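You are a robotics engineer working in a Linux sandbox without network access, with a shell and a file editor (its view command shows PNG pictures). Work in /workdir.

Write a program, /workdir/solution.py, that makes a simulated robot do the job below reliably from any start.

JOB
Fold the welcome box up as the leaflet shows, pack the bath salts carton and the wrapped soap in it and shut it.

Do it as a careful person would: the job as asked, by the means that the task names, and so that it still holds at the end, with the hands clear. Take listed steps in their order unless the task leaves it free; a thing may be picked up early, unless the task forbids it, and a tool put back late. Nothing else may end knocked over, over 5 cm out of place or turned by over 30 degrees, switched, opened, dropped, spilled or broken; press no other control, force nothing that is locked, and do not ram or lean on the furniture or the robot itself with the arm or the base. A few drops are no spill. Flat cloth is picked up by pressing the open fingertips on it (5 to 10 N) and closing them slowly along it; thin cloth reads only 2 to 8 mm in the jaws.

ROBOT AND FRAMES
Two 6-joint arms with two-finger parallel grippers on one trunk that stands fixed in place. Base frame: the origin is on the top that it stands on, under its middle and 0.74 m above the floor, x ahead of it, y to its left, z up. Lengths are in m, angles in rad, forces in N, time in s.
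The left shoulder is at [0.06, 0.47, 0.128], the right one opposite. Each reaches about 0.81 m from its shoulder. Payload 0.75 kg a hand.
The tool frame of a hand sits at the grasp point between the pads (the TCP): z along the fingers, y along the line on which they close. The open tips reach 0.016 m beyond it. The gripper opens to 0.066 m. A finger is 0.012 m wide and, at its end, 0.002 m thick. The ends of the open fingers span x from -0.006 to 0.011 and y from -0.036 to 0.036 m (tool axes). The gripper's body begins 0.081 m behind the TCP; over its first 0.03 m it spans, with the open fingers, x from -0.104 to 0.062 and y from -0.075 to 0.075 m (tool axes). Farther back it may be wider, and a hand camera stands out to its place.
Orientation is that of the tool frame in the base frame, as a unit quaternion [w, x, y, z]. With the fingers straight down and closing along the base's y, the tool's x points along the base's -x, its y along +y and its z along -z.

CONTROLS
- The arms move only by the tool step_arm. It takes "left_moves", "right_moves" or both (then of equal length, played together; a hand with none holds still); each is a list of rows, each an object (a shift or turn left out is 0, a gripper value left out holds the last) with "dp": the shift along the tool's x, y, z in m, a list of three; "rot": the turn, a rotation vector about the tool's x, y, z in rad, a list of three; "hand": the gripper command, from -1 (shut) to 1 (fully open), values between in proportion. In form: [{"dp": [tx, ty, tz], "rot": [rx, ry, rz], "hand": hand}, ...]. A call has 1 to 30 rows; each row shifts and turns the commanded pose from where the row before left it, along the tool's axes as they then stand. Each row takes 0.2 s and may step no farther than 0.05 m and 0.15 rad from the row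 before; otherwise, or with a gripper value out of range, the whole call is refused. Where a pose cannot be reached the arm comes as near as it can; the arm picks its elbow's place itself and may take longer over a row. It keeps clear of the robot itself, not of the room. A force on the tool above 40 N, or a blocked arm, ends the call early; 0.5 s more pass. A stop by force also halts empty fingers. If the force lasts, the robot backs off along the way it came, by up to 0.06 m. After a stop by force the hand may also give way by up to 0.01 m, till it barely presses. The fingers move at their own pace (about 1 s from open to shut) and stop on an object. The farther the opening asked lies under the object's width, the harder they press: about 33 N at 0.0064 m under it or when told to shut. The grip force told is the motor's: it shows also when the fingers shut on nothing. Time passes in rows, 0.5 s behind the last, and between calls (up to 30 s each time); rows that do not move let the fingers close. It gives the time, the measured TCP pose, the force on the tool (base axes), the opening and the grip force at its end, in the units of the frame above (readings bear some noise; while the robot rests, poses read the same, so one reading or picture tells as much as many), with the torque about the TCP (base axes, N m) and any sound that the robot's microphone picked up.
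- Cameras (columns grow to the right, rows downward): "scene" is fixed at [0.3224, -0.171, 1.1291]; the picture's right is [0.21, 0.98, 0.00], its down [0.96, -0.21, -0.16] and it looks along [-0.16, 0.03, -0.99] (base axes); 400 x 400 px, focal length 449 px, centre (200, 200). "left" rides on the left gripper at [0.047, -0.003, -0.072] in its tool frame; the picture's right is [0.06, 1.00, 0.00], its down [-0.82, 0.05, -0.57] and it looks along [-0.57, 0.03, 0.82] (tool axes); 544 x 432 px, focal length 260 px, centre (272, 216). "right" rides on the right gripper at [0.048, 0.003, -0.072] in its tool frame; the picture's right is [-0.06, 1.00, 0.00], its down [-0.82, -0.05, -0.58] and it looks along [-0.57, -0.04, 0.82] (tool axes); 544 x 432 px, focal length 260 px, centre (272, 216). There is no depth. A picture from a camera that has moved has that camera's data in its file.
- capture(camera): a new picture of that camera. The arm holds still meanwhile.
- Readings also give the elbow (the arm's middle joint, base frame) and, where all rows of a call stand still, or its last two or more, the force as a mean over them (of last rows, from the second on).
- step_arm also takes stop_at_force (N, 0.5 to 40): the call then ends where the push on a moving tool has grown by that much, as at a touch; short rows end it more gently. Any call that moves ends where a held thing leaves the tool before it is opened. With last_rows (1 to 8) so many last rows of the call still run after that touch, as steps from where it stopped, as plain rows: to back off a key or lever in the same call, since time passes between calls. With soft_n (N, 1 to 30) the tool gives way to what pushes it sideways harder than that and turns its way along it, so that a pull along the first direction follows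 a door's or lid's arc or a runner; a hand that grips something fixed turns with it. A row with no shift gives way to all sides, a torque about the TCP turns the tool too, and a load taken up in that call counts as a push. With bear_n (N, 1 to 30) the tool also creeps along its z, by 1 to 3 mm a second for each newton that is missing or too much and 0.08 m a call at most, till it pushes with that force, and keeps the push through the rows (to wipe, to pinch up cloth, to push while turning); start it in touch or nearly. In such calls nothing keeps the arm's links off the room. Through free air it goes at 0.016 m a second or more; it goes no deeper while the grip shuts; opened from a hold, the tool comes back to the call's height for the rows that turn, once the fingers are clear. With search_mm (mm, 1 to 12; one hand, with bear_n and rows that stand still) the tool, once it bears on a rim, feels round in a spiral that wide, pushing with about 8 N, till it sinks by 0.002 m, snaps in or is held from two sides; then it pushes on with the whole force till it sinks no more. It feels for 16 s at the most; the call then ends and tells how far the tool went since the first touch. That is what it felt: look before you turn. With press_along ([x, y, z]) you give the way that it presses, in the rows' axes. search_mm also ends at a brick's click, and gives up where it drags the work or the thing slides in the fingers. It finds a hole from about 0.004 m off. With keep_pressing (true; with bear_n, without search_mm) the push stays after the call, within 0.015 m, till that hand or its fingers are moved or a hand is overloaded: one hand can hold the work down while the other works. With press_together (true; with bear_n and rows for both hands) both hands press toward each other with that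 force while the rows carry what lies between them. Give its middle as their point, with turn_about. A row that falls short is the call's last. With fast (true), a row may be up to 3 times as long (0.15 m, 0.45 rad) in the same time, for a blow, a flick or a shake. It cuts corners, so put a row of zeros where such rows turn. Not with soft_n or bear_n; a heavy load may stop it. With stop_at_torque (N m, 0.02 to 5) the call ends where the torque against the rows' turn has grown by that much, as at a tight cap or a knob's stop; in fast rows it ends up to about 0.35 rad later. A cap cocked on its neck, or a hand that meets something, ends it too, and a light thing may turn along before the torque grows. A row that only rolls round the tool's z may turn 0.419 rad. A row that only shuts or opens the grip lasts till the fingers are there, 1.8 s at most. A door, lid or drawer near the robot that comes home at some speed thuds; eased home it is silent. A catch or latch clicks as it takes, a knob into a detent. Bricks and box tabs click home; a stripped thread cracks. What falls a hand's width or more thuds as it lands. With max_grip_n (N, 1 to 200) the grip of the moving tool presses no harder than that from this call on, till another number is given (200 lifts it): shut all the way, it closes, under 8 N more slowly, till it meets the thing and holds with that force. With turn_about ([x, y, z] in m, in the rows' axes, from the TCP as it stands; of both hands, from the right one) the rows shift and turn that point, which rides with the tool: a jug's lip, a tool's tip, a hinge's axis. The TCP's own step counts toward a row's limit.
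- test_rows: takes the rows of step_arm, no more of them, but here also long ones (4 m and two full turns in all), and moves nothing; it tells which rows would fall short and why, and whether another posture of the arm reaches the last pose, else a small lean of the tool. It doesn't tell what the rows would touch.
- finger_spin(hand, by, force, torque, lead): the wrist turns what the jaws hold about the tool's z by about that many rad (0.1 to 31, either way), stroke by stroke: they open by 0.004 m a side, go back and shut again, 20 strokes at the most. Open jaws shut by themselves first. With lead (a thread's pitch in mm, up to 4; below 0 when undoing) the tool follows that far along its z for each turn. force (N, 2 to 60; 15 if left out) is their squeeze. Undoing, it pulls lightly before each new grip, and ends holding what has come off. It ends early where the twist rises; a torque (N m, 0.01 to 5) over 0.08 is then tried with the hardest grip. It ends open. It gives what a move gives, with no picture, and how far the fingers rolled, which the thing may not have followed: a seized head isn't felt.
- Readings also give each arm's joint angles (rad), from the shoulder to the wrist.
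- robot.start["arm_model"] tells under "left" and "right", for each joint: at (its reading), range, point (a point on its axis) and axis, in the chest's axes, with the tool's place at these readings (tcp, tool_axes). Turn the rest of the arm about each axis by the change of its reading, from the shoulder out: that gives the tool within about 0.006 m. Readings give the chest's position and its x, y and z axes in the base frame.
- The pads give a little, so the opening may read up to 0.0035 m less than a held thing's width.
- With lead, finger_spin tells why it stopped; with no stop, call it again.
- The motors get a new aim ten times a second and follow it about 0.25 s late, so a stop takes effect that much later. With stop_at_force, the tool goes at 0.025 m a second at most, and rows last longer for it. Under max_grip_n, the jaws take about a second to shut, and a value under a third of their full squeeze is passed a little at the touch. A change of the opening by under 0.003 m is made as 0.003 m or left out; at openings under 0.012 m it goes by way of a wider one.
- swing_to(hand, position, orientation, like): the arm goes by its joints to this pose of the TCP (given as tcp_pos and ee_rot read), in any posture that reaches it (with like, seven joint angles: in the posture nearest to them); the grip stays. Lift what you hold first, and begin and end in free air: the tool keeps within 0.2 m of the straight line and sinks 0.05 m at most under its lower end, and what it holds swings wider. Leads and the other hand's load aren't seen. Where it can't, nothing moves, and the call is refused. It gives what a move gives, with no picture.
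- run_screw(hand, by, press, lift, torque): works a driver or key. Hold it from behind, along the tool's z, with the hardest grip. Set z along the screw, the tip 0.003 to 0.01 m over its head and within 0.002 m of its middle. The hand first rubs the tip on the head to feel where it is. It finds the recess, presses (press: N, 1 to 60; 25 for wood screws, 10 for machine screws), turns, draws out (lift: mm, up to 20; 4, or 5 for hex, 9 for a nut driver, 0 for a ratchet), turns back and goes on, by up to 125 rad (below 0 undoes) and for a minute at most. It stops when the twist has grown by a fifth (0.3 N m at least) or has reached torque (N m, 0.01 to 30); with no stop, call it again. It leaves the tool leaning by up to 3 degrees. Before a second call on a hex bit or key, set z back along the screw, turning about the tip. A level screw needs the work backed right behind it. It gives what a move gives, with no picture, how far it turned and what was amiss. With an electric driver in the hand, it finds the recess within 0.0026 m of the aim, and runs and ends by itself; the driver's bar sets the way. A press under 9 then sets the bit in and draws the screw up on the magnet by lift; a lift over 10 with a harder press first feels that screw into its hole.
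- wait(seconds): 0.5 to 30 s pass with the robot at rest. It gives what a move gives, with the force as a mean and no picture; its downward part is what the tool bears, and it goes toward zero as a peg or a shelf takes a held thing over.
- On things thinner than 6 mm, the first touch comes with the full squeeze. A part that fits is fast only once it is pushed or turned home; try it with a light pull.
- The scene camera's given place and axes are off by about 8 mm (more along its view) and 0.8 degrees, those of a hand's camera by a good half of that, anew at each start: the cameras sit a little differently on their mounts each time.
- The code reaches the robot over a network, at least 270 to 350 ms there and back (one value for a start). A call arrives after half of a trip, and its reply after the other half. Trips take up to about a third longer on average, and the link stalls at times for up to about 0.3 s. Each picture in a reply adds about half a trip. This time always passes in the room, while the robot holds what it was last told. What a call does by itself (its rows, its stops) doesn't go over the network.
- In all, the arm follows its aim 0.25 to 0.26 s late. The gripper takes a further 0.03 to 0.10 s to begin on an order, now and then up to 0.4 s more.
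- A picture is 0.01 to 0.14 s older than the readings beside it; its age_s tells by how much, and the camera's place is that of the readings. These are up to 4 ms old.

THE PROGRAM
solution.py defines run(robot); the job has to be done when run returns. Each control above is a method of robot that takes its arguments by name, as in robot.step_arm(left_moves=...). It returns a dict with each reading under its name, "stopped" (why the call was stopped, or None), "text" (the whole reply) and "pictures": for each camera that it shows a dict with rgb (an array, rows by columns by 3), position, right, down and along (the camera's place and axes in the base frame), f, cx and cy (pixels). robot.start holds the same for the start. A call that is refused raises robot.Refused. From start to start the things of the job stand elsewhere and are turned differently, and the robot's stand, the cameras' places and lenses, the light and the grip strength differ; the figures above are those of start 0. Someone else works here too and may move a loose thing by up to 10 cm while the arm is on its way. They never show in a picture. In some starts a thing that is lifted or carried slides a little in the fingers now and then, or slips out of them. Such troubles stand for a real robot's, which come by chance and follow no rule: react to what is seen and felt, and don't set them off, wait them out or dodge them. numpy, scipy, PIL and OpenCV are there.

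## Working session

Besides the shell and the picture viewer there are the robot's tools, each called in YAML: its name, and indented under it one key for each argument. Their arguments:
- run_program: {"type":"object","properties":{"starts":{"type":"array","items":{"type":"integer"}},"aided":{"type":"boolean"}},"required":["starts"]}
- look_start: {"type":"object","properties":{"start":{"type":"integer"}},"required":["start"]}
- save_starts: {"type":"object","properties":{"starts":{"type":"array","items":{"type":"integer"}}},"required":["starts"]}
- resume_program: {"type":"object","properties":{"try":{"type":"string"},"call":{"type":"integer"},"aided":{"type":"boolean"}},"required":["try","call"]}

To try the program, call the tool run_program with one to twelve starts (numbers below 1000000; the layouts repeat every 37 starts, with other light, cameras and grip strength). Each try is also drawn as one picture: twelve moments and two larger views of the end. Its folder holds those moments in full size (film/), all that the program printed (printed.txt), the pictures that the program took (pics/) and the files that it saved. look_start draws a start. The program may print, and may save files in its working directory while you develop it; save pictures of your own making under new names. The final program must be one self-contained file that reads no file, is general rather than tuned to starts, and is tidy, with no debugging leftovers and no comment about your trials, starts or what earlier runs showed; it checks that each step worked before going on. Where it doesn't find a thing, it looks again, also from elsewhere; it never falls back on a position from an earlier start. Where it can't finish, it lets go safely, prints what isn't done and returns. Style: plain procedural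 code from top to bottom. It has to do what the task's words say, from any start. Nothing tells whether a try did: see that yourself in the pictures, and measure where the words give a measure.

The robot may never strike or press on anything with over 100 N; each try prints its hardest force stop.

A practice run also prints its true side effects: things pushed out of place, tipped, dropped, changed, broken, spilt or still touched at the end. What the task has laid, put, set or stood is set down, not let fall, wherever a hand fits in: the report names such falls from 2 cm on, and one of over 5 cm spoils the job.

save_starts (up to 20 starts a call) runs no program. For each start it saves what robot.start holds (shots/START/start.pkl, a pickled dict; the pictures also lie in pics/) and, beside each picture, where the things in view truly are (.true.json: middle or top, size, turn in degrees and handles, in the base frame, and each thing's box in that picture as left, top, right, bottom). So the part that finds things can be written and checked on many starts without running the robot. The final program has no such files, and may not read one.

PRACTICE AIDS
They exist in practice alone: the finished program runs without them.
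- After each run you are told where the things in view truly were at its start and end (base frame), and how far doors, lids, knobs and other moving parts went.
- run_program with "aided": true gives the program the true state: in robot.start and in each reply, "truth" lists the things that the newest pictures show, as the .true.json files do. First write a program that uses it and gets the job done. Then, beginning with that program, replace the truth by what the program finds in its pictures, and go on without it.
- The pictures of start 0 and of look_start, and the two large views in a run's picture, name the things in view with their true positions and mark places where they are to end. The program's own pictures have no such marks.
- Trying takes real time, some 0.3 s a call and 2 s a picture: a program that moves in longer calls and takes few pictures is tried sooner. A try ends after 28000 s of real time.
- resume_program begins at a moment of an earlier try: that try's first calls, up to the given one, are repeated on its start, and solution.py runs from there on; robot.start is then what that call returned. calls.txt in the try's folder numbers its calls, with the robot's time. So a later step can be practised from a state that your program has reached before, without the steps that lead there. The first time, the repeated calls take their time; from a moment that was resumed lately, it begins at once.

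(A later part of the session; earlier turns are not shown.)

run_program:
  starts: [119,144,130,121,126,127,128,131,134,138,139,145]
  aided: true

```text
start 119: the program ran to its end; ended at 1340 s after 804 calls; force stops 0; side effects: none; picture: runs/069_start119/film.png
truly, at the start (base frame, m): welcome box middle [0.133, -0.23, 0.001], turned -61.0 degrees; bath salts carton middle [0.155, 0.139, 0.009], turned -76.0 degrees; welcome box inside top [0.137, -0.228, 0.002], turned -61.0 degrees; wrapped soap middle [0.292, 0.096, 0.009], turned -1.0 degrees; welcome box right back ear middle [0.258, -0.285, 0.001], turned to 0.0 degrees (shut 90.0, open 0.0); welcome box right inner wall middle [0.218, -0.384, 0.001], turned to 0.0 degrees (shut 90.0, open 0.0); welcome box right wall top middle [0.204, -0.358, 0.001], turned to 0.0 degrees (shut 90.0, open 0.0); welcome box right lid wing middle [0.33, -0.235, 0.001], turned to 0.0 degrees (shut 90.0, open 0.0); welcome box right outer wall middle [0.189, -0.331, 0.001], turned to -0.0 degrees (shut 90.0, open 0.0); guest shampoo miniature middle [0.44, 0.25, 0.028], turned 171.0 degrees; welcome box back wall middle [0.207, -0.189, 0.001], turned to -0.0 degrees (shut 90.0, open 0.0); welcome box lid middle [0.28, -0.149, 0.001], turned to -0.0 degrees (shut 90.0, open 0.0); welcome box right front ear middle [0.113, -0.365, 0.001], turned to -0.0 degrees (shut 90.0, open 0.0); leaflet middle [0.517, -0.125, 0.133], turned -86.0 degrees; welcome box tuck flap middle [0.351, -0.11, 0.001], turned to -0.0 degrees (shut 90.0, open 0.0); welcome box front wall middle [0.06, -0.271, 0.001], turned to 0.0 degrees (shut 90.0, open 0.0)
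truly, at the end (base frame, m): welcome box left wall top middle [0.198, 0.064, 0.058], turned to 89.1 degrees (shut 90.0, open 0.0); welcome box right wall top middle [0.191, -0.103, 0.058], turned to 88.8 degrees (shut 90.0, open 0.0); welcome box left lid wing middle [0.197, 0.055, 0.035], turned to 98.3 degrees (shut 90.0, open 0.0); welcome box right lid wing middle [0.191, -0.094, 0.035], turned to 98.0 degrees (shut 90.0, open 0.0); welcome box left outer wall middle [0.199, 0.066, 0.03], turned to 89.6 degrees (shut 90.0, open 0.0); welcome box left inner wall middle [0.198, 0.062, 0.03], turned to 90.9 degrees (shut 90.0, open 0.0); welcome box right outer wall middle [0.191, -0.105, 0.03], turned to 89.5 degrees (shut 90.0, open 0.0); welcome box right inner wall middle [0.191, -0.1, 0.03], turned to 90.7 degrees (shut 90.0, open 0.0); welcome box lid middle [0.195, -0.019, 0.056], turned to 91.0 degrees (shut 90.0, open 0.0); welcome box front wall middle [0.139, -0.017, 0.029], turned to 89.3 degrees (shut 90.0, open 0.0); welcome box back wall middle [0.25, -0.022, 0.03], turned to 91.2 degrees (shut 90.0, open 0.0); guest shampoo miniature middle [0.44, 0.25, 0.028], turned 171.0 degrees; leaflet middle [0.517, -0.125, 0.133], turned -86.0 degrees
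truly, parts that move: welcome box right back ear turns from 90 (shut) to 0 (open) degrees: 0 at the start, -0.2 to 146.5 on the way, 89.5 at the end; welcome box right inner wall turns from 90 (shut) to 0 (open) degrees: 0 at the start, -5.7 to 105.2 on the way, 90.7 at the end; welcome box right wall top turns from 90 (shut) to 0 (open) degrees: 0 at the start, -6.2 to 101.3 on the way, 88.8 at the end; welcome box right lid wing turns from 90 (shut) to 0 (open) degrees: 0 at the start, -0.2 to 172 on the way, 98 at the end; welcome box right outer wall turns from 90 (shut) to 0 (open) degrees: -0 at the start, -9.4 to 90.4 on the way, 89.5 at the end; welcome box back wall turns from 90 (shut) to 0 (open) degrees: -0 at the start, -0.5 to 141.1 on the way, 91.2 at the end; welcome box lid turns from 90 (shut) to 0 (open) degrees: -0 at the start, -25.6 to 91 on the way, 91 at the end; welcome box right front ear turns from 90 (shut) to 0 (open) degrees: -0 at the start, -32.9 to 145.4 on the way, 89.5 at the end

start 144: the program ran to its end; ended at 1199 s after 734 calls; force stops 0; side effects: none; picture: runs/069_start144/film.png
truly, at the start (base frame, m): welcome box middle [0.028, -0.167, 0.001], turned -113.0 degrees; bath salts carton middle [0.07, 0.153, 0.009], turned 2.0 degrees; welcome box inside top [0.031, -0.169, 0.002], turned -113.0 degrees; wrapped soap middle [0.371, 0.151, 0.009], turned -140.0 degrees; leaflet middle [0.5, -0.201, 0.133], turned -94.0 degrees; welcome box left lid wing middle [0.222, -0.141, 0.001], turned to 0.0 degrees (shut 90.0, open 0.0); welcome box left back ear middle [0.146, -0.099, 0.001], turned to 0.0 degrees (shut 90.0, open 0.0); welcome box left inner wall middle [0.096, -0.005, 0.001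], turned to 0.0 degrees (shut 90.0, open 0.0); welcome box left wall top middle [0.084, -0.033, 0.001], turned to 0.0 degrees (shut 90.0, open 0.0); welcome box tuck flap middle [0.256, -0.263, 0.001], turned to -0.0 degrees (shut 90.0, open 0.0); welcome box left outer wall middle [0.072, -0.061, 0.001], turned to -0.0 degrees (shut 90.0, open 0.0); welcome box lid middle [0.182, -0.232, 0.001], turned to -0.0 degrees (shut 90.0, open 0.0); guest shampoo miniature middle [0.44, 0.25, 0.028], turned 171.0 degrees; welcome box back wall middle [0.106, -0.2, 0.001], turned to -0.0 degrees (shut 90.0, open 0.0); welcome box right lid wing middle [0.146, -0.324, 0.001], turned to 0.0 degrees (shut 90.0, open 0.0); welcome box left front ear middle [-0.007, -0.035, 0.001], turned to -0.0 degrees (shut 90.0, open 0.0)
truly, at the end (base frame, m): welcome box middle [0.186, -0.097, 0.001], turned -90.0 degrees; bath salts carton middle [0.184, -0.066, 0.011], turned -1.0 degrees; welcome box inside top [0.19, -0.097, 0.002], turned -90.0 degrees; wrapped soap middle [0.342, 0.242, 0.009], turned -139.0 degrees; welcome box right lid wing middle [0.248, -0.195, 0.114], turned to 0.4 degrees (shut 90.0, open 0.0); welcome box tuck flap middle [0.256, -0.097, 0.192], turned to 0.0 degrees (shut 90.0, open 0.0); welcome box left lid wing middle [0.248, 0.002, 0.114], turned to 0.1 degrees (shut 90.0, open 0.0); welcome box right wall top middle [0.186, -0.18, 0.058], turned to 87.7 degrees (shut 90.0, open 0.0); welcome box left wall top middle [0.186, -0.013, 0.058], turned to 88.8 degrees (shut 90.0, open 0.0); welcome box lid middle [0.248, -0.097, 0.113], turned to -4.8 degrees (shut 90.0, open 0.0); welcome box left front ear middle [0.155, -0.013, 0.028], turned to 89.5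 degrees (shut 90.0, open 0.0); welcome box right outer wall middle [0.186, -0.183, 0.03], turned to 89.6 degrees (shut 90.0, open 0.0); welcome box right inner wall middle [0.186, -0.178, 0.03], turned to 92.4 degrees (shut 90.0, open 0.0); welcome box left outer wall middle [0.186, -0.01, 0.03], turned to 89.5 degrees (shut 90.0, open 0.0); welcome box left inner wall middle [0.186, -0.015, 0.03], turned to 91.2 degrees (shut 90.0, open 0.0); welcome box front wall middle [0.13, -0.096, 0.029], turned to 89.4 degrees (shut 90.0, open 0.0)
truly, parts that move: welcome box left lid wing turns from 90 (shut) to 0 (open) degrees: 0 at the start, 0 to 0.7 on the way, 0.1 at the end; welcome box left back ear turns from 90 (shut) to 0 (open) degrees: 0 at the start, 0 to 148.8 on the way, 89.5 at the end; welcome box left inner wall turns from 90 (shut) to 0 (open) degrees: 0 at the start, 0 to 107.8 on the way, 91.2 at the end; welcome box left wall top turns from 90 (shut) to 0 (open) degrees: 0 at the start, 0 to 94.6 on the way, 88.8 at the end; welcome box tuck flap turns from 90 (shut) to 0 (open) degrees: -0 at the start, -0 to -0 on the way, 0 at the end; welcome box left outer wall turns from 90 (shut) to 0 (open) degrees: -0 at the start, -0.2 to 90.4 on the way, 89.5 at the end; welcome box lid turns from 90 (shut) to 0 (open) degrees: -0 at the start, -17.9 to 4 on the way, -4.8 at the end; welcome box back wall turns from 90 (shut) to 0 (open) degrees: -0 at the start, -0.3 to 138.5 on the way, 89.4 at the end

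start 130: the program ran to its end; ended at 1001 s after 583 calls; force stops 0; side effects: none; picture: runs/069_start130/film.png
truly, at the start (base frame, m): welcome box middle [0.198, 0.174, 0.001], turned 119.0 degrees; bath salts carton middle [0.239, -0.264, 0.009], turned 85.0 degrees; welcome box inside top [0.195, 0.172, 0.002], turned 119.0 degrees; wrapped soap middle [0.151, -0.193, 0.009], turned 14.0 degrees; welcome box front wall middle [0.272, 0.216, 0.001], turned to 0.0 degrees (shut 90.0, open 0.0); welcome box left front ear middle [0.324, 0.121, 0.001], turned to -0.0 degrees (shut 90.0, open 0.0); welcome box left inner wall middle [0.285, 0.022, 0.001], turned to 0.0 degrees (shut 90.0, open 0.0); welcome box left wall top middle [0.27, 0.048, 0.001], turned to 0.0 degrees (shut 90.0, open 0.0); welcome box left outer wall middle [0.255, 0.075, 0.001], turned to -0.0 degrees (shut 90.0, open 0.0); welcome box right front ear middle [0.217, 0.309, 0.001], turned to -0.0 degrees (shut 90.0, open 0.0); welcome box left back ear middle [0.179, 0.04, 0.001], turned to 0.0 degrees (shut 90.0, open 0.0); welcome box right outer wall middle [0.142, 0.274, 0.001], turned to -0.0 degrees (shut 90.0, open 0.0); welcome box left lid wing middle [0.099, 0.005, 0.001], turned to 0.0 degrees (shut 90.0, open 0.0); welcome box back wall middle [0.125, 0.133, 0.001], turned to -0.0 degrees (shut 90.0, open 0.0); welcome box right wall top middle [0.127, 0.301, 0.001], turned to 0.0 degrees (shut 90.0, open 0.0); welcome box right inner wall middle [0.112, 0.327, 0.001], turned to 0.0 degrees (shut 90.0, open 0.0)
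truly, at the end (base frame, m): welcome box middle [0.264, 0.099, 0.001], turned 90.0 degrees; bath salts carton middle [0.261, 0.069, 0.011], turned 0.0 degrees; welcome box inside top [0.26, 0.099, 0.002], turned 90.0 degrees; wrapped soap middle [0.117, -0.224, 0.009], turned 16.0 degrees; welcome box left lid wing middle [0.201, 0.0, 0.114], turned to 0.6 degrees (shut 90.0, open 0.0); welcome box right lid wing middle [0.2, 0.198, 0.114], turned to 0.5 degrees (shut 90.0, open 0.0); welcome box left wall top middle [0.265, 0.016, 0.058], turned to 88.2 degrees (shut 90.0, open 0.0); welcome box right wall top middle [0.264, 0.183, 0.058], turned to 86.1 degrees (shut 90.0, open 0.0); welcome box tuck flap middle [0.191, 0.099, 0.192], turned to 0.1 degrees (shut 90.0, open 0.0); welcome box left outer wall middle [0.265, 0.013, 0.03], turned to 89.5 degrees (shut 90.0, open 0.0); welcome box left inner wall middle [0.265, 0.018, 0.03], turned to 91.0 degrees (shut 90.0, open 0.0); welcome box right outer wall middle [0.264, 0.185, 0.03], turned to 89.6 degrees (shut 90.0, open 0.0); welcome box right inner wall middle [0.264, 0.181, 0.03], turned to 93.9 degrees (shut 90.0, open 0.0); welcome box lid middle [0.201, 0.099, 0.113], turned to -6.6 degrees (shut 90.0, open 0.0); welcome box front wall middle [0.32, 0.1, 0.029], turned to 89.6 degrees (shut 90.0, open 0.0); welcome box back wall middle [0.208, 0.099, 0.03], turned to 89.4 degrees (shut 90.0, open 0.0)
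truly, parts that move: welcome box front wall turns from 90 (shut) to 0 (open) degrees: 0 at the start, -32.1 to 151 on the way, 89.6 at the end; welcome box left front ear turns from 90 (shut) to 0 (open) degrees: -0 at the start, -23.5 to 146.5 on the way, 89.5 at the end; welcome box left inner wall turns from 90 (shut) to 0 (open) degrees: 0 at the start, -0.1 to 105 on the way, 91 at the end; welcome box left wall top turns from 90 (shut) to 0 (open) degrees: 0 at the start, 0 to 101.4 on the way, 88.2 at the end; welcome box left outer wall turns from 90 (shut) to 0 (open) degrees: -0 at the start, -0.1 to 90.4 on the way, 89.5 at the end; welcome box right front ear turns from 90 (shut) to 0 (open) degrees: -0 at the start, -23.5 to 146.4 on the way, 89.5 at the end; welcome box left back ear turns from 90 (shut) to 0 (open) degrees: 0 at the start, 0 to 151.2 on the way, 89.5 at the end; welcome box right outer wall turns from 90 (shut) to 0 (open) degrees: -0 at the start, -1.8 to 90.4 on the way, 89.6 at the end

start 121: the program ran to its end; ended at 1483 s after 900 calls; force stops 0; side effects: none; picture: runs/069_start121/film.png
truly, at the start (base frame, m): welcome box middle [0.158, -0.121, 0.001], turned -127.0 degrees; bath salts carton middle [0.195, 0.097, 0.009], turned -86.0 degrees; welcome box inside top [0.161, -0.124, 0.002], turned -127.0 degrees; wrapped soap middle [0.298, 0.106, 0.009], turned 136.0 degrees; welcome box left inner wall middle [0.263, 0.019, 0.001], turned to 0.0 degrees (shut 90.0, open 0.0); welcome box left wall top middle [0.245, -0.005, 0.001], turned to 0.0 degrees (shut 90.0, open 0.0); welcome box left outer wall middle [0.227, -0.03, 0.001], turned to -0.0 degrees (shut 90.0, open 0.0); welcome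 box left back ear middle [0.289, -0.085, 0.001], turned to 0.0 degrees (shut 90.0, open 0.0); leaflet middle [0.521, -0.087, 0.133], turned -88.0 degrees; welcome box left front ear middle [0.157, 0.015, 0.001], turned to -0.0 degrees (shut 90.0, open 0.0); welcome box left lid wing middle [0.352, -0.145, 0.001], turned to 0.0 degrees (shut 90.0, open 0.0); guest shampoo miniature middle [0.44, 0.25, 0.028], turned 171.0 degrees; welcome box lid middle [0.292, -0.223, 0.001], turned to -0.0 degrees (shut 90.0, open 0.0); welcome box back wall middle [0.225, -0.172, 0.001], turned to -0.0 degrees (shut 90.0, open 0.0); welcome box tuck flap middle [0.355, -0.271, 0.001], turned to -0.0 degrees (shut 90.0, open 0.0); welcome box right lid wing middle [0.233, -0.302, 0.001], turned to 0.0 degrees (shut 90.0, open 0.0)
truly, at the end (base frame, m): welcome box right wall top middle [0.186, -0.075, 0.058], turned to 88.6 degrees (shut 90.0, open 0.0); welcome box left wall top middle [0.164, 0.091, 0.058], turned to 88.0 degrees (shut 90.0, open 0.0); welcome box right lid wing middle [0.184, -0.066, 0.035], turned to 98.4 degrees (shut 90.0, open 0.0); welcome box left lid wing middle [0.165, 0.081, 0.035], turned to 99.7 degrees (shut 90.0, open 0.0); welcome box right outer wall middle [0.186, -0.077, 0.03], turned to 89.5 degrees (shut 90.0, open 0.0); welcome box left outer wall middle [0.164, 0.093, 0.03], turned to 89.6 degrees (shut 90.0, open 0.0); welcome box right inner wall middle [0.186, -0.072, 0.03], turned to 90.9 degrees (shut 90.0, open 0.0); welcome box left inner wall middle [0.165, 0.089, 0.03], turned to 91.9 degrees (shut 90.0, open 0.0); welcome box lid middle [0.175, 0.008, 0.056], turned to 91.1 degrees (shut 90.0, open 0.0); welcome box front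 wall middle [0.119, 0.001, 0.029], turned to 89.4 degrees (shut 90.0, open 0.0); welcome box back wall middle [0.23, 0.015, 0.03], turned to 91.0 degrees (shut 90.0, open 0.0); leaflet middle [0.521, -0.087, 0.133], turned -88.0 degrees; guest shampoo miniature middle [0.44, 0.25, 0.028], turned 171.0 degrees
truly, parts that move: welcome box left inner wall turns from 90 (shut) to 0 (open) degrees: 0 at the start, 0 to 106.3 on the way, 91.9 at the end; welcome box left wall top turns from 90 (shut) to 0 (open) degrees: 0 at the start, 0 to 104 on the way, 88 at the end; welcome box left outer wall turns from 90 (shut) to 0 (open) degrees: -0 at the start, -0.2 to 90.4 on the way, 89.6 at the end; welcome box left back ear turns from 90 (shut) to 0 (open) degrees: 0 at the start, 0 to 145.8 on the way, 89.5 at the end; welcome box left front ear turns from 90 (shut) to 0 (open) degrees: -0 at the start, -30.2 to 146.3 on the way, 89.5 at the end; welcome box left lid wing turns from 90 (shut) to 0 (open) degrees: 0 at the start, 0 to 172 on the way, 99.7 at the end; welcome box lid turns from 90 (shut) to 0 (open) degrees: -0 at the start, -25.1 to 91.1 on the way, 91.1 at the end; welcome box back wall turns from 90 (shut) to 0 (open) degrees: -0 at the start, -0.5 to 140.9 on the way, 91 at the end
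wrapped soap packed: stopped in row 8 (left hand): the held thing left the tool; the commanded pose is now the measured one

start 126: the program ran to its end; ended at 593 s after 340 calls; force stops 0; side effects: none; picture: runs/069_start126/film.png
truly, at the start (base frame, m): welcome box middle [0.226, 0.029, 0.001], turned 79.0 degrees; bath salts carton middle [0.13, -0.264, 0.009], turned 49.0 degrees; welcome box inside top [0.222, 0.03, 0.002], turned 79.0 degrees; wrapped soap middle [0.008, -0.21, 0.009], turned 26.0 degrees; welcome box front wall middle [0.309, 0.014, 0.001], turned to 0.0 degrees (shut 90.0, open 0.0); welcome box right front ear middle [0.327, 0.12, 0.001], turned to -0.0 degrees (shut 90.0, open 0.0); welcome box left front ear middle [0.287, -0.092, 0.001], turned to -0.0 degrees (shut 90.0, open 0.0); welcome box right outer wall middle [0.247, 0.142, 0.001], turned to -0.0 degrees (shut 90.0, open 0.0); welcome box right wall top middle [0.253, 0.172, 0.001], turned to 0.0 degrees (shut 90.0, open 0.0); welcome box left outer wall middle [0.205, -0.083, 0.001], turned to -0.0 degrees (shut 90.0, open 0.0); welcome box right inner wall middle [0.259, 0.202, 0.001], turned to 0.0 degrees (shut 90.0, open 0.0); welcome box back wall middle [0.143, 0.045, 0.001], turned to -0.0 degrees (shut 90.0, open 0.0); welcome box left wall top middle [0.199, -0.114, 0.001], turned to 0.0 degrees (shut 90.0, open 0.0); welcome box right back ear middle [0.165, 0.151, 0.001], turned to 0.0 degrees (shut 90.0, open 0.0); welcome box left inner wall middle [0.193, -0.143, 0.001], turned to 0.0 degrees (shut 90.0, open 0.0); welcome box left back ear middle [0.125, -0.062, 0.001], turned to 0.0 degrees (shut 90.0, open 0.0)
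truly, at the end (base frame, m): welcome box middle [0.324, 0.019, 0.017], turned 113.0 degrees; bath salts carton middle [0.13, -0.264, 0.009], turned 49.0 degrees; welcome box inside top [0.32, 0.017, 0.018], turned 113.0 degrees; wrapped soap middle [0.008, -0.21, 0.009], turned 26.0 degrees; welcome box left lid wing middle [0.229, -0.111, 0.113], turned to 0.5 degrees (shut 90.0, open 0.0); welcome box tuck flap middle [0.137, -0.033, 0.15], turned to -0.0 degrees (shut 90.0, open 0.0); welcome box right lid wing middle [0.153, 0.068, 0.076], turned to 1.3 degrees (shut 90.0, open 0.0); welcome box right inner wall middle [0.256, 0.179, 0.001], turned to 0.0 degrees (shut 90.0, open 0.0); welcome box right back ear middle [0.233, 0.079, 0.037], turned to 85.4 degrees (shut 90.0, open 0.0); welcome box lid middle [0.192, -0.021, 0.093], turned to 5.3 degrees (shut 90.0, open 0.0); welcome box right front ear middle [0.318, 0.114, 0.028], turned to 82.9 degrees (shut 90.0, open 0.0); welcome box right wall top middle [0.268, 0.151, 0.001], turned to 0.6 degrees (shut 90.0, open 0.0); welcome box left back ear middle [0.272, -0.096, 0.033], turned to -83.3 degrees (shut 90.0, open 0.0); welcome box right outer wall middle [0.28, 0.122, 0.001], turned to 10.9 degrees (shut 90.0, open 0.0); welcome box left inner wall middle [0.392, -0.142, 0.036], turned to -0.9 degrees (shut 90.0, open 0.0); welcome box left wall top middle [0.38, -0.114, 0.036], turned to -1.0 degrees (shut 90.0, open 0.0)
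truly, parts that move: welcome box front wall turns from 90 (shut) to 0 (open) degrees: 0 at the start, -27.7 to 150.9 on the way, 88.4 at the end; welcome box right front ear turns from 90 (shut) to 0 (open) degrees: -0 at the start, -23.2 to 146 on the way, 82.9 at the end; welcome box left front ear turns from 90 (shut) to 0 (open) degrees: -0 at the start, -23.2 to 146.2 on the way, 83.2 at the end; welcome box right outer wall turns from 90 (shut) to 0 (open) degrees: -0 at the start, -1.7 to 21.8 on the way, 10.9 at the end; welcome box right wall top turns from 90 (shut) to 0 (open) degrees: 0 at the start, 0 to 0.6 on the way, 0.6 at the end; welcome box left outer wall turns from 90 (shut) to 0 (open) degrees: -0 at the start, -13.1 to 0.8 on the way, -8.4 at the end; welcome box right inner wall turns from 90 (shut) to 0 (open) degrees: 0 at the start, 0 to 0 on the way, 0 at the end; welcome box back wall turns from 90 (shut) to 0 (open) degrees: -0 at the start, -0 to 141.4 on the way, 41.2 at the end

start 127: the program ran to its end; ended at 1225 s after 793 calls; force stops 0; side effects: none; picture: runs/069_start127/film.png
truly, at the start (base frame, m): welcome box middle [0.174, 0.097, 0.001], turned 111.0 degrees; bath salts carton middle [0.026, -0.135, 0.009], turned 132.0 degrees; welcome box inside top [0.17, 0.096, 0.002], turned 111.0 degrees; wrapped soap middle [0.109, -0.328, 0.009], turned 90.0 degrees; welcome box left front ear middle [0.29, 0.026, 0.001], turned to -0.0 degrees (shut 90.0, open 0.0); welcome box front wall middle [0.252, 0.127, 0.001], turned to 0.0 degrees (shut 90.0, open 0.0); welcome box left outer wall middle [0.215, -0.01, 0.001], turned to -0.0 degrees (shut 90.0, open 0.0); welcome box left wall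 top middle [0.226, -0.038, 0.001], turned to 0.0 degrees (shut 90.0, open 0.0); welcome box left inner wall middle [0.237, -0.067, 0.001], turned to 0.0 degrees (shut 90.0, open 0.0); welcome box right front ear middle [0.212, 0.228, 0.001], turned to -0.0 degrees (shut 90.0, open 0.0); welcome box left back ear middle [0.136, -0.034, 0.001], turned to 0.0 degrees (shut 90.0, open 0.0); welcome box back wall middle [0.095, 0.066, 0.001], turned to -0.0 degrees (shut 90.0, open 0.0); welcome box right outer wall middle [0.133, 0.204, 0.001], turned to -0.0 degrees (shut 90.0, open 0.0); welcome box right wall top middle [0.121, 0.233, 0.001], turned to 0.0 degrees (shut 90.0, open 0.0); welcome box right inner wall middle [0.111, 0.261, 0.001], turned to 0.0 degrees (shut 90.0, open 0.0); welcome box right back ear middle [0.058, 0.168, 0.001], turned to 0.0 degrees (shut 90.0, open 0.0)
truly, at the end (base frame, m): welcome box left wall top middle [0.266, -0.083, 0.058], turned to 88.9 degrees (shut 90.0, open 0.0); welcome box right wall top middle [0.258, 0.084, 0.058], turned to 86.8 degrees (shut 90.0, open 0.0); welcome box left lid wing middle [0.266, -0.074, 0.035], turned to 98.5 degrees (shut 90.0, open 0.0); welcome box right lid wing middle [0.26, 0.075, 0.035], turned to 98.5 degrees (shut 90.0, open 0.0); welcome box left outer wall middle [0.266, -0.086, 0.03], turned to 89.5 degrees (shut 90.0, open 0.0); welcome box right outer wall middle [0.258, 0.086, 0.03], turned to 89.6 degrees (shut 90.0, open 0.0); welcome box left inner wall middle [0.265, -0.08, 0.03], turned to 90.4 degrees (shut 90.0, open 0.0); welcome box right inner wall middle [0.259, 0.081, 0.03], turned to 93.1 degrees (shut 90.0, open 0.0); welcome box lid middle [0.262, 0.0, 0.056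], turned to 91.1 degrees (shut 90.0, open 0.0); welcome box front wall middle [0.318, 0.003, 0.029], turned to 89.4 degrees (shut 90.0, open 0.0); welcome box tuck flap middle [0.316, 0.003, 0.028], turned to 88.4 degrees (shut 90.0, open 0.0); welcome box back wall middle [0.207, -0.002, 0.03], turned to 91.0 degrees (shut 90.0, open 0.0)
truly, parts that move: welcome box left front ear turns from 90 (shut) to 0 (open) degrees: -0 at the start, -26.9 to 146.5 on the way, 89.5 at the end; welcome box front wall turns from 90 (shut) to 0 (open) degrees: 0 at the start, -25.9 to 152.3 on the way, 89.4 at the end; welcome box left outer wall turns from 90 (shut) to 0 (open) degrees: -0 at the start, -0.9 to 90.4 on the way, 89.5 at the end; welcome box left wall top turns from 90 (shut) to 0 (open) degrees: 0 at the start, -0.1 to 103.4 on the way, 88.9 at the end; welcome box left inner wall turns from 90 (shut) to 0 (open) degrees: 0 at the start, -0.1 to 96.6 on the way, 90.4 at the end; welcome box right front ear turns from 90 (shut) to 0 (open) degrees: -0 at the start, -26.9 to 146.5 on the way, 89.5 at the end; welcome box left back ear turns from 90 (shut) to 0 (open) degrees: 0 at the start, 0 to 148.7 on the way, 89.5 at the end; welcome box back wall turns from 90 (shut) to 0 (open) degrees: -0 at the start, -0.1 to 140.7 on the way, 91 at the end

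start 128: the program ran to its end; ended at 1120 s after 593 calls; force stops 1, the hardest at 47 N; side effects: none; picture: runs/069_start128/film.png
truly, at the start (base frame, m): welcome box middle [0.21, 0.074, 0.001], turned 77.0 degrees; bath salts carton middle [0.189, -0.228, 0.009], turned -24.0 degrees; welcome box inside top [0.206, 0.075, 0.002], turned 77.0 degrees; wrapped soap middle [0.049, -0.148, 0.009], turned -16.0 degrees; welcome box front wall middle [0.292, 0.056, 0.001], turned to 0.0 degrees (shut 90.0, open 0.0); welcome box right front ear middle [0.314, 0.161, 0.001], turned to -0.0 degrees (shut 90.0, open 0.0); welcome box left front ear middle [0.266, -0.049, 0.001], turned to -0.0 degrees (shut 90.0, open 0.0); welcome box right outer wall middle [0.235, 0.186, 0.001], turned to -0.0 degrees (shut 90.0, open 0.0); welcome box left outer wall middle [0.184, -0.037, 0.001], turned to -0.0 degrees (shut 90.0, open 0.0); welcome box right wall top middle [0.242, 0.216, 0.001], turned to 0.0 degrees (shut 90.0, open 0.0); welcome box left wall top middle [0.177, -0.067, 0.001], turned to 0.0 degrees (shut 90.0, open 0.0); welcome box right inner wall middle [0.249, 0.246, 0.001], turned to 0.0 degrees (shut 90.0, open 0.0); welcome box left inner wall middle [0.171, -0.097, 0.001], turned to 0.0 degrees (shut 90.0, open 0.0); welcome box back wall middle [0.127, 0.093, 0.001], turned to -0.0 degrees (shut 90.0, open 0.0); welcome box right back ear middle [0.153, 0.198, 0.001], turned to 0.0 degrees (shut 90.0, open 0.0); welcome box left back ear middle [0.105, -0.013, 0.001], turned to 0.0 degrees (shut 90.0, open 0.0)
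truly, at the end (base frame, m): welcome box middle [0.32, -0.004, 0.001], turned 90.0 degrees; bath salts carton middle [0.101, -0.258, 0.009], turned -22.0 degrees; welcome box inside top [0.316, -0.004, 0.002], turned 90.0 degrees; wrapped soap middle [-0.01, -0.207, 0.009], turned -17.0 degrees; welcome box left front ear middle [0.388, -0.096, 0.034], turned to 71.3 degrees (shut 90.0, open 0.0); welcome box right front ear middle [0.389, 0.088, 0.034], turned to 69.3 degrees (shut 90.0, open 0.0); welcome box right inner wall middle [0.32, 0.171, 0.002], turned to 0.8 degrees (shut 90.0, open 0.0); welcome box right wall top middle [0.32, 0.141, 0.001], turned to 0.7 degrees (shut 90.0, open 0.0); welcome box left wall top middle [0.32, -0.149, 0.001], turned to 0.4 degrees (shut 90.0, open 0.0); welcome box left inner wall middle [0.32, -0.18, 0.001], turned to 0.4 degrees (shut 90.0, open 0.0); welcome box right outer wall middle [0.32, 0.11, 0.001], turned to -0.1 degrees (shut 90.0, open 0.0); welcome box left outer wall middle [0.32, -0.119, 0.001], turned to 0.0 degrees (shut 90.0, open 0.0); welcome box right back ear middle [0.254, 0.09, 0.034], turned to 64.5 degrees (shut 90.0, open 0.0); welcome box front wall middle [0.401, -0.004, 0.014], turned to 28.1 degrees (shut 90.0, open 0.0); welcome box right lid wing middle [0.19, 0.095, 0.083], turned to 0.6 degrees (shut 90.0, open 0.0); welcome box left lid wing middle [0.19, -0.103, 0.083], turned to 0.5 degrees (shut 90.0, open 0.0)
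truly, parts that move: welcome box front wall turns from 90 (shut) to 0 (open) degrees: 0 at the start, -53.2 to 150.3 on the way, 28.1 at the end; welcome box right front ear turns from 90 (shut) to 0 (open) degrees: -0 at the start, -21.5 to 146.4 on the way, 69.3 at the end; welcome box left front ear turns from 90 (shut) to 0 (open) degrees: -0 at the start, -21.5 to 145.4 on the way, 71.3 at the end; welcome box right outer wall turns from 90 (shut) to 0 (open) degrees: -0 at the start, -25.6 to 2.9 on the way, -0.1 at the end; welcome box left outer wall turns from 90 (shut) to 0 (open) degrees: -0 at the start, -1.5 to 4.6 on the way, 0 at the end; welcome box right wall top turns from 90 (shut) to 0 (open) degrees: 0 at the start, -0.1 to 1.5 on the way, 0.7 at the end; welcome box left wall top turns from 90 (shut) to 0 (open) degrees: 0 at the start, 0 to 1.1 on the way, 0.4 at the end; welcome box right inner wall turns from 90 (shut) to 0 (open) degrees: 0 at the start, -0.1 to 1.3 on the way, 0.8 at the end
back ear-: stopped in row 5 (right hand): the force on the tool passed its limit at 47 N (the readings are from after the stop); the commanded pose is now the measured one
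back wall up: no room to fold the back wall
back wall up: out of reach
front wall up: stopped in row 21 (right hand): the held thing left the tool; the commanded pose is now the measured one
back wall up: no room to fold the back wall
back wall up: no room to fold the back wall

start 131: the program ran to its end; ended at 1507 s after 911 calls; force stops 0; side effects: none; picture: runs/069_start131/film.png
truly, at the start (base frame, m): welcome box middle [0.102, -0.21, 0.001], turned -125.0 degrees; bath salts carton middle [0.132, 0.279, 0.009], turned -4.0 degrees; welcome box inside top [0.105, -0.212, 0.002], turned -125.0 degrees; wrapped soap middle [0.287, 0.087, 0.009], turned -176.0 degrees; leaflet middle [0.473, -0.037, 0.133], turned -84.0 degrees; welcome box left inner wall middle [0.202, -0.065, 0.001], turned to 0.0 degrees (shut 90.0, open 0.0); welcome box left wall top middle [0.185, -0.09, 0.001], turned to 0.0 degrees (shut 90.0, open 0.0); welcome box left outer wall middle [0.167, -0.116, 0.001], turned to -0.0 degrees (shut 90.0, open 0.0); welcome box left back ear middle [0.232, -0.168, 0.001], turned to 0.0 degrees (shut 90.0, open 0.0); welcome box left front ear middle [0.095, -0.074, 0.001], turned to -0.0 degrees (shut 90.0, open 0.0); welcome box left lid wing middle [0.298, -0.225, 0.001], turned to 0.0 degrees (shut 90.0, open 0.0); welcome box tuck flap middle [0.306, -0.351, 0.001], turned to -0.0 degrees (shut 90.0, open 0.0); welcome box lid middle [0.24, -0.305, 0.001], turned to -0.0 degrees (shut 90.0, open 0.0); welcome box back wall middle [0.172, -0.258, 0.001], turned to -0.0 degrees (shut 90.0, open 0.0); welcome box right lid wing middle [0.186, -0.388, 0.001], turned to 0.0 degrees (shut 90.0, open 0.0);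 welcome box front wall middle [0.033, -0.162, 0.001], turned to 0.0 degrees (shut 90.0, open 0.0)
truly, at the end (base frame, m): welcome box left wall top middle [0.181, 0.086, 0.058], turned to 89.4 degrees (shut 90.0, open 0.0); welcome box right wall top middle [0.184, -0.082, 0.058], turned to 88.6 degrees (shut 90.0, open 0.0); welcome box left lid wing middle [0.18, 0.076, 0.035], turned to 99.6 degrees (shut 90.0, open 0.0); welcome box left outer wall middle [0.181, 0.088, 0.03], turned to 89.6 degrees (shut 90.0, open 0.0); welcome box right lid wing middle [0.183, -0.072, 0.035], turned to 99.9 degrees (shut 90.0, open 0.0); welcome box left inner wall middle [0.181, 0.083, 0.03], turned to 90.6 degrees (shut 90.0, open 0.0); welcome box right outer wall middle [0.184, -0.084, 0.03], turned to 89.5 degrees (shut 90.0, open 0.0); welcome box right inner wall middle [0.184, -0.079, 0.03], turned to 91.1 degrees (shut 90.0, open 0.0); welcome box lid middle [0.183, 0.002, 0.056], turned to 91.0 degrees (shut 90.0, open 0.0); welcome box front wall middle [0.126, 0.001, 0.029], turned to 89.3 degrees (shut 90.0, open 0.0); welcome box back wall middle [0.238, 0.003, 0.03], turned to 91.1 degrees (shut 90.0, open 0.0); leaflet middle [0.473, -0.037, 0.133], turned -84.0 degrees; guest shampoo miniature middle [0.44, 0.25, 0.028], turned 171.0 degrees
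truly, parts that move: welcome box left inner wall turns from 90 (shut) to 0 (open) degrees: 0 at the start, -1.3 to 105.1 on the way, 90.6 at the end; welcome box left wall top turns from 90 (shut) to 0 (open) degrees: 0 at the start, -1.3 to 103.8 on the way, 89.4 at the end; welcome box left outer wall turns from 90 (shut) to 0 (open) degrees: -0 at the start, -3.8 to 90.4 on the way, 89.6 at the end; welcome box left back ear turns from 90 (shut) to 0 (open) degrees: 0 at the start, 0 to 147.2 on the way, 89.5 at the end; welcome box left front ear turns from 90 (shut) to 0 (open) degrees: -0 at the start, -34.6 to 144.7 on the way, 89.5 at the end; welcome box left lid wing turns from 90 (shut) to 0 (open) degrees: 0 at the start, 0 to 172 on the way, 99.6 at the end; welcome box tuck flap turns from 90 (shut) to 0 (open) degrees: -0 at the start, -0.1 to 120.5 on the way, 88.5 at the end; welcome box lid turns from 90 (shut) to 0 (open) degrees: -0 at the start, -25.5 to 91.1 on the way, 91 at the end
wrapped soap packed: the wrapped soap is no longer where it was
wrapped soap packed: the wrapped soap is no longer where it was
wrapped soap packed: the wrapped soap is no longer where it was

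start 134: the program ran to its end; ended at 1455 s after 899 calls; force stops 0; side effects: none; picture: runs/069_start134/film.png
truly, at the start (base frame, m): welcome box middle [0.258, 0.02, 0.001], turned 119.0 degrees; bath salts carton middle [0.259, -0.299, 0.009], turned -41.0 degrees; welcome box inside top [0.255, 0.018, 0.002], turned 119.0 degrees; wrapped soap middle [0.026, -0.157, 0.011], turned 79.0 degrees; welcome box front wall middle [0.332, 0.062, 0.001], turned to -0.0 degrees (shut 90.0, open 0.0); welcome box left outer wall middle [0.314, -0.079, 0.001], turned to 0.0 degrees (shut 90.0, open 0.0); welcome box left front ear middle [0.383, -0.033, 0.001], turned to -0.0 degrees (shut 90.0, open 0.0); welcome box back wall middle [0.185, -0.021, 0.001], turned to -0.0 degrees (shut 90.0, open 0.0); welcome box left wall top middle [0.329, -0.106, 0.001], turned to 0.0 degrees (shut 90.0, open 0.0); welcome box right outer wall middle [0.202, 0.12, 0.001], turned to -0.0 degrees (shut 90.0, open 0.0); welcome box right front ear middle [0.278, 0.155, 0.001], turned to -0.0 degrees (shut 90.0, open 0.0); welcome box left back ear middle [0.239, -0.114, 0.001], turned to 0.0 degrees (shut 90.0, open 0.0); welcome box left inner wall middle [0.344, -0.133, 0.001], turned to 0.0 degrees (shut 90.0, open 0.0); welcome box right wall top middle [0.187, 0.147, 0.001], turned to -0.0 degrees (shut 90.0, open 0.0); welcome box right back ear middle [0.133, 0.074, 0.001], turned to 0.0 degrees (shut 90.0, open 0.0); welcome box right inner wall middle [0.172, 0.173, 0.001], turned to -0.0 degrees (shut 90.0, open 0.0)
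truly, at the end (base frame, m): welcome box middle [0.26, 0.002, 0.001], turned 91.0 degrees; welcome box left wall top middle [0.261, -0.082, 0.058], turned to 89.8 degrees (shut 90.0, open 0.0); welcome box right wall top middle [0.259, 0.085, 0.058], turned to 83.8 degrees (shut 90.0, open 0.0); welcome box left lid wing middle [0.262, -0.073, 0.035], turned to 98.7 degrees (shut 90.0, open 0.0); welcome box right lid wing middle [0.26, 0.076, 0.035], turned to 99.5 degrees (shut 90.0, open 0.0); welcome box left outer wall middle [0.261, -0.084, 0.03], turned to 89.5 degrees (shut 90.0, open 0.0); welcome box right outer wall middle [0.259, 0.088, 0.03], turned to 89.6 degrees (shut 90.0, open 0.0); welcome box left inner wall middle [0.261, -0.08, 0.03], turned to 90.1 degrees (shut 90.0, open 0.0); welcome box right inner wall middle [0.259, 0.083, 0.031], turned to 96.0 degrees (shut 90.0, open 0.0); welcome box lid middle [0.26, 0.002, 0.056], turned to 90.8 degrees (shut 90.0, open 0.0); welcome box front wall middle [0.316, 0.002, 0.029], turned to 89.1 degrees (shut 90.0, open 0.0); welcome box back wall middle [0.205, 0.001, 0.03], turned to 91.3 degrees (shut 90.0, open 0.0)
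truly, parts that move: welcome box front wall turns from 90 (shut) to 0 (open) degrees: -0 at the start, -29.9 to 153.3 on the way, 89.1 at the end; welcome box left outer wall turns from 90 (shut) to 0 (open) degrees: 0 at the start, -0.2 to 90.4 on the way, 89.5 at the end; welcome box left front ear turns from 90 (shut) to 0 (open) degrees: -0 at the start, -27.6 to 147.2 on the way, 89.5 at the end; welcome box back wall turns from 90 (shut) to 0 (open) degrees: -0 at the start, -0.1 to 141 on the way, 91.3 at the end; welcome box left wall top turns from 90 (shut) to 0 (open) degrees: 0 at the start, -0.1 to 103.8 on the way, 89.8 at the end; welcome box right outer wall turns from 90 (shut) to 0 (open) degrees: -0 at the start, -2.1 to 90.4 on the way, 89.6 at the end; welcome box right front ear turns from 90 (shut) to 0 (open) degrees: -0 at the start, -27.6 to 146.6 on the way, 89.5 at the end; welcome box left back ear turns from 90 (shut) to 0 (open) degrees: 0 at the start, 0 to 151.4 on the way, 89.5 at the end

start 138: the program ran to its end; ended at 1477 s after 931 calls; force stops 0; side effects: none; picture: runs/069_start138/film.png
truly, at the start (base frame, m): welcome box middle [0.11, -0.206, 0.001], turned -58.0 degrees; bath salts carton middle [0.281, 0.049, 0.009], turned 129.0 degrees; welcome box inside top [0.113, -0.204, 0.002], turned -58.0 degrees; wrapped soap middle [0.447, 0.073, 0.009], turned -167.0 degrees; leaflet middle [0.5, -0.236, 0.133], turned -101.0 degrees; guest shampoo miniature middle [0.44, 0.25, 0.028], turned 171.0 degrees; welcome box right inner wall middle [0.202, -0.356, 0.001], turned to 0.0 degrees (shut 90.0, open 0.0); welcome box right wall top middle [0.186, -0.33, 0.001], turned to 0.0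 degrees (shut 90.0, open 0.0); welcome box right back ear middle [0.237, -0.255, 0.001], turned to 0.0 degrees (shut 90.0, open 0.0); welcome box right lid wing middle [0.306, -0.201, 0.001], turned to 0.0 degrees (shut 90.0, open 0.0); welcome box right outer wall middle [0.17, -0.303, 0.001], turned to -0.0 degrees (shut 90.0, open 0.0); welcome box right front ear middle [0.096, -0.341, 0.001], turned to -0.0 degrees (shut 90.0, open 0.0); welcome box lid middle [0.253, -0.118, 0.001], turned to -0.0 degrees (shut 90.0, open 0.0); welcome box back wall middle [0.182, -0.162, 0.001], turned to -0.0 degrees (shut 90.0, open 0.0); welcome box tuck flap middle [0.321, -0.076, 0.001], turned to -0.0 degrees (shut 90.0, open 0.0)
truly, at the end (base frame, m): welcome box left wall top middle [0.19, 0.085, 0.058], turned to 84.9 degrees (shut 90.0, open 0.0); welcome box right wall top middle [0.187, -0.083, 0.058], turned to 87.8 degrees (shut 90.0, open 0.0); welcome box left lid wing middle [0.189, 0.076, 0.035], turned to 97.3 degrees (shut 90.0, open 0.0); welcome box right lid wing middle [0.186, -0.073, 0.035], turned to 98.6 degrees (shut 90.0, open 0.0); welcome box left outer wall middle [0.19, 0.087, 0.03], turned to 89.5 degrees (shut 90.0, open 0.0); welcome box left inner wall middle [0.19, 0.082, 0.03], turned to 94.4 degrees (shut 90.0, open 0.0); welcome box right outer wall middle [0.187, -0.085, 0.03], turned to 89.5 degrees (shut 90.0, open 0.0); welcome box right inner wall middle [0.187, -0.08, 0.03], turned to 91.9 degrees (shut 90.0, open 0.0); welcome box lid middle [0.189, 0.001, 0.056], turned to 90.8 degrees (shut 90.0, open 0.0); welcome box front wall middle [0.132, 0.002, 0.029], turned to 89.4 degrees (shut 90.0, open 0.0); welcome box tuck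 flap middle [0.134, 0.002, 0.029], turned to 88.7 degrees (shut 90.0, open 0.0); welcome box back wall middle [0.244, 0.0, 0.03], turned to 91.0 degrees (shut 90.0, open 0.0); guest shampoo miniature middle [0.44, 0.25, 0.028], turned 171.0 degrees; leaflet middle [0.5, -0.236, 0.133], turned -101.0 degrees
truly, parts that move: welcome box right inner wall turns from 90 (shut) to 0 (open) degrees: 0 at the start, -5.2 to 107.6 on the way, 91.9 at the end; welcome box right wall top turns from 90 (shut) to 0 (open) degrees: 0 at the start, -5.6 to 102.1 on the way, 87.8 at the end; welcome box right back ear turns from 90 (shut) to 0 (open) degrees: 0 at the start, -0.4 to 147 on the way, 89.5 at the end; welcome box right lid wing turns from 90 (shut) to 0 (open) degrees: 0 at the start, 0 to 172 on the way, 98.6 at the end; welcome box right outer wall turns from 90 (shut) to 0 (open) degrees: -0 at the start, -9 to 90.4 on the way, 89.5 at the end; welcome box right front ear turns from 90 (shut) to 0 (open) degrees: -0 at the start, -25.8 to 145.9 on the way, 89.5 at the end; welcome box lid turns from 90 (shut) to 0 (open) degrees: -0 at the start, -24 to 90.8 on the way, 90.8 at the end; welcome box back wall turns from 90 (shut) to 0 (open) degrees: -0 at the start, -0.5 to 141.3 on the way, 91 at the end

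start 139: the program ran to its end; ended at 1314 s after 786 calls; force stops 0; side effects: none; picture: runs/069_start139/film.png
truly, at the start (base frame, m): welcome box middle [0.055, -0.215, 0.001], turned -95.0 degrees; bath salts carton middle [0.08, 0.141, 0.009], turned 36.0 degrees; welcome box inside top [0.059, -0.216, 0.002], turned -95.0 degrees; wrapped soap middle [0.377, 0.107, 0.009], turned 79.0 degrees; welcome box left lid wing middle [0.232, -0.131, 0.001], turned to 0.0 degrees (shut 90.0, open 0.0); leaflet middle [0.445, -0.273, 0.133], turned -105.0 degrees; welcome box left back ear middle [0.146, -0.114, 0.001], turned to 0.0 degrees (shut 90.0, open 0.0); welcome box left inner wall middle [0.069, -0.04, 0.001], turned to 0.0 degrees (shut 90.0, open 0.0); welcome box tuck flap middle [0.302, -0.236, 0.001], turned to -0.0 degrees (shut 90.0, open 0.0); welcome box lid middle [0.222, -0.229, 0.001], turned to -0.0 degrees (shut 90.0, open 0.0); welcome box left wall top middle [0.067, -0.07, 0.001], turned to 0.0 degrees (shut 90.0, open 0.0); welcome box right lid wing middle [0.216, -0.328, 0.001], turned to 0.0 degrees (shut 90.0, open 0.0); welcome box left outer wall middle [0.064, -0.101, 0.001], turned to -0.0 degrees (shut 90.0, open 0.0); welcome box back wall middle [0.139, -0.222, 0.001], turned to -0.0 degrees (shut 90.0, open 0.0); welcome box right back ear middle [0.128, -0.33, 0.001], turned to 0.0 degrees (shut 90.0, open 0.0); welcome box left front ear middle [-0.019, -0.101, 0.001], turned to -0.0 degrees (shut 90.0, open 0.0)
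truly, at the end (base frame, m): welcome box middle [0.191, -0.017, 0.001], turned -90.0 degrees; welcome box left wall top middle [0.19, 0.066, 0.058], turned to 88.6 degrees (shut 90.0, open 0.0); welcome box right wall top middle [0.192, -0.101, 0.058], turned to 88.4 degrees (shut 90.0, open 0.0); welcome box left lid wing middle [0.19, 0.057, 0.035], turned to 97.9 degrees (shut 90.0, open 0.0); welcome box left outer wall middle [0.19, 0.069, 0.03], turned to 89.6 degrees (shut 90.0, open 0.0); welcome box right lid wing middle [0.191, -0.092, 0.035], turned to 98.6 degrees (shut 90.0, open 0.0); welcome box left inner wall middle [0.19, 0.064, 0.03], turned to 91.4 degrees (shut 90.0, open 0.0); welcome box right outer wall middle [0.192, -0.103, 0.03], turned to 89.5 degrees (shut 90.0, open 0.0); welcome box right inner wall middle [0.192, -0.098, 0.03], turned to 91.3 degrees (shut 90.0, open 0.0); welcome box lid middle [0.191, -0.017, 0.056], turned to 90.9 degrees (shut 90.0, open 0.0); welcome box front wall middle [0.135, -0.018, 0.029], turned to 89.2 degrees (shut 90.0, open 0.0); welcome box tuck flap middle [0.137, -0.018, 0.028], turned to 88.6 degrees (shut 90.0, open 0.0); welcome box back wall middle [0.247, -0.017, 0.03], turned to 91.2 degrees (shut 90.0, open 0.0); leaflet middle [0.445, -0.273, 0.133], turned -105.0 degrees; guest shampoo miniature middle [0.44, 0.25, 0.028], turned 171.0 degrees
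truly, parts that move: welcome box left lid wing turns from 90 (shut) to 0 (open) degrees: 0 at the start, -0.4 to 170.2 on the way, 97.9 at the end; welcome box left back ear turns from 90 (shut) to 0 (open) degrees: 0 at the start, 0 to 147.4 on the way, 89.5 at the end; welcome box left inner wall turns from 90 (shut) to 0 (open) degrees: 0 at the start, 0 to 108.8 on the way, 91.4 at the end; welcome box tuck flap turns from 90 (shut) to 0 (open) degrees: -0 at the start, -4 to 121 on the way, 88.6 at the end; welcome box lid turns from 90 (shut) to 0 (open) degrees: -0 at the start, -26 to 90.9 on the way, 90.9 at the end; welcome box left wall top turns from 90 (shut) to 0 (open) degrees: 0 at the start, -0.1 to 103.7 on the way, 88.6 at the end; welcome box right lid wing turns from 90 (shut) to 0 (open) degrees: 0 at the start, -0.8 to 170.6 on the way, 98.6 at the end; welcome box left outer wall turns from 90 (shut) to 0 (open) degrees: -0 at the start, -0.9 to 90.4 on the way, 89.6 at the end

start 145: the program ran to its end; ended at 1194 s after 702 calls; force stops 0; side effects: none; picture: runs/069_start145/film.png
truly, at the start (base frame, m): welcome box middle [0.155, 0.092, 0.001], turned 76.0 degrees; bath salts carton middle [0.157, -0.266, 0.009], turned 177.0 degrees; welcome box inside top [0.152, 0.093, 0.002], turned 76.0 degrees; wrapped soap middle [0.044, -0.201, 0.009], turned -11.0 degrees; welcome box front wall middle [0.237, 0.072, 0.001], turned to 0.0 degrees (shut 90.0, open 0.0); welcome box left front ear middle [0.21, -0.033, 0.001], turned to -0.0 degrees (shut 90.0, open 0.0); welcome box right front ear middle [0.262, 0.177, 0.001], turned to -0.0 degrees (shut 90.0, open 0.0); welcome box left outer wall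 middle [0.128, -0.02, 0.001], turned to -0.0 degrees (shut 90.0, open 0.0); welcome box right outer wall middle [0.183, 0.203, 0.001], turned to -0.0 degrees (shut 90.0, open 0.0); welcome box left wall top middle [0.121, -0.049, 0.001], turned to -0.0 degrees (shut 90.0, open 0.0); welcome box right wall top middle [0.19, 0.233, 0.001], turned to -0.0 degrees (shut 90.0, open 0.0); welcome box left inner wall middle [0.114, -0.079, 0.001], turned to -0.0 degrees (shut 90.0, open 0.0); welcome box right inner wall middle [0.197, 0.262, 0.001], turned to -0.0 degrees (shut 90.0, open 0.0); welcome box back wall middle [0.073, 0.112, 0.001], turned to -0.0 degrees (shut 90.0, open 0.0); welcome box left back ear middle [0.049, 0.006, 0.001], turned to 0.0 degrees (shut 90.0, open 0.0); welcome box right back ear middle [0.1, 0.216, 0.001], turned to -0.0 degrees (shut 90.0, open 0.0)
truly, at the end (base frame, m): welcome box middle [0.262, 0.002, 0.001], turned 91.0 degrees; bath salts carton middle [-0.081, -0.235, 0.009], turned 178.0 degrees; welcome box inside top [0.258, 0.002, 0.002], turned 91.0 degrees; wrapped soap middle [0.044, -0.201, 0.009], turned -11.0 degrees; welcome box right inner wall middle [0.261, 0.134, 0.046], turned to 54.0 degrees (shut 90.0, open 0.0); welcome box left front ear middle [0.299, -0.091, 0.029], turned to 66.8 degrees (shut 90.0, open 0.0); welcome box right front ear middle [0.294, 0.089, 0.029], turned to 83.1 degrees (shut 90.0, open 0.0); welcome box right wall top middle [0.261, 0.144, 0.018], turned to 44.0 degrees (shut 90.0, open 0.0); welcome box left inner wall middle [0.265, -0.173, 0.008], turned to -0.1 degrees (shut 90.0, open 0.0); welcome box left wall top middle [0.264, -0.143, 0.005], turned to 0.9 degrees (shut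 90.0, open 0.0); welcome box right outer wall middle [0.261, 0.115, 0.009], turned to 15.2 degrees (shut 90.0, open 0.0); welcome box left back ear middle [0.219, -0.083, 0.036], turned to 87.2 degrees (shut 90.0, open 0.0); welcome box right back ear middle [0.216, 0.089, 0.036], turned to 81.1 degrees (shut 90.0, open 0.0); welcome box left outer wall middle [0.264, -0.113, 0.003], turned to 4.0 degrees (shut 90.0, open 0.0); welcome box left lid wing middle [0.148, -0.098, 0.096], turned to 0.3 degrees (shut 90.0, open 0.0); welcome box right lid wing middle [0.145, 0.099, 0.096], turned to 0.3 degrees (shut 90.0, open 0.0)
truly, parts that move: welcome box front wall turns from 90 (shut) to 0 (open) degrees: 0 at the start, -27.9 to 152.8 on the way, 86.4 at the end; welcome box left front ear turns from 90 (shut) to 0 (open) degrees: -0 at the start, -27.5 to 146.9 on the way, 66.8 at the end; welcome box right front ear turns from 90 (shut) to 0 (open) degrees: -0 at the start, -27.5 to 146.6 on the way, 83.1 at the end; welcome box left outer wall turns from 90 (shut) to 0 (open) degrees: -0 at the start, -0.9 to 15.6 on the way, 4 at the end; welcome box right outer wall turns from 90 (shut) to 0 (open) degrees: -0 at the start, -2 to 90.4 on the way, 15.2 at the end; welcome box left wall top turns from 90 (shut) to 0 (open) degrees: -0 at the start, -0 to 1.1 on the way, 0.9 at the end; welcome box right wall top turns from 90 (shut) to 0 (open) degrees: -0 at the start, -0.8 to 92.8 on the way, 44 at the end; welcome box left inner wall turns from 90 (shut) to 0 (open) degrees: -0 at the start, -0.1 to -0 on the way, -0.1 at the end
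front ear-: the right hand missed the card
```

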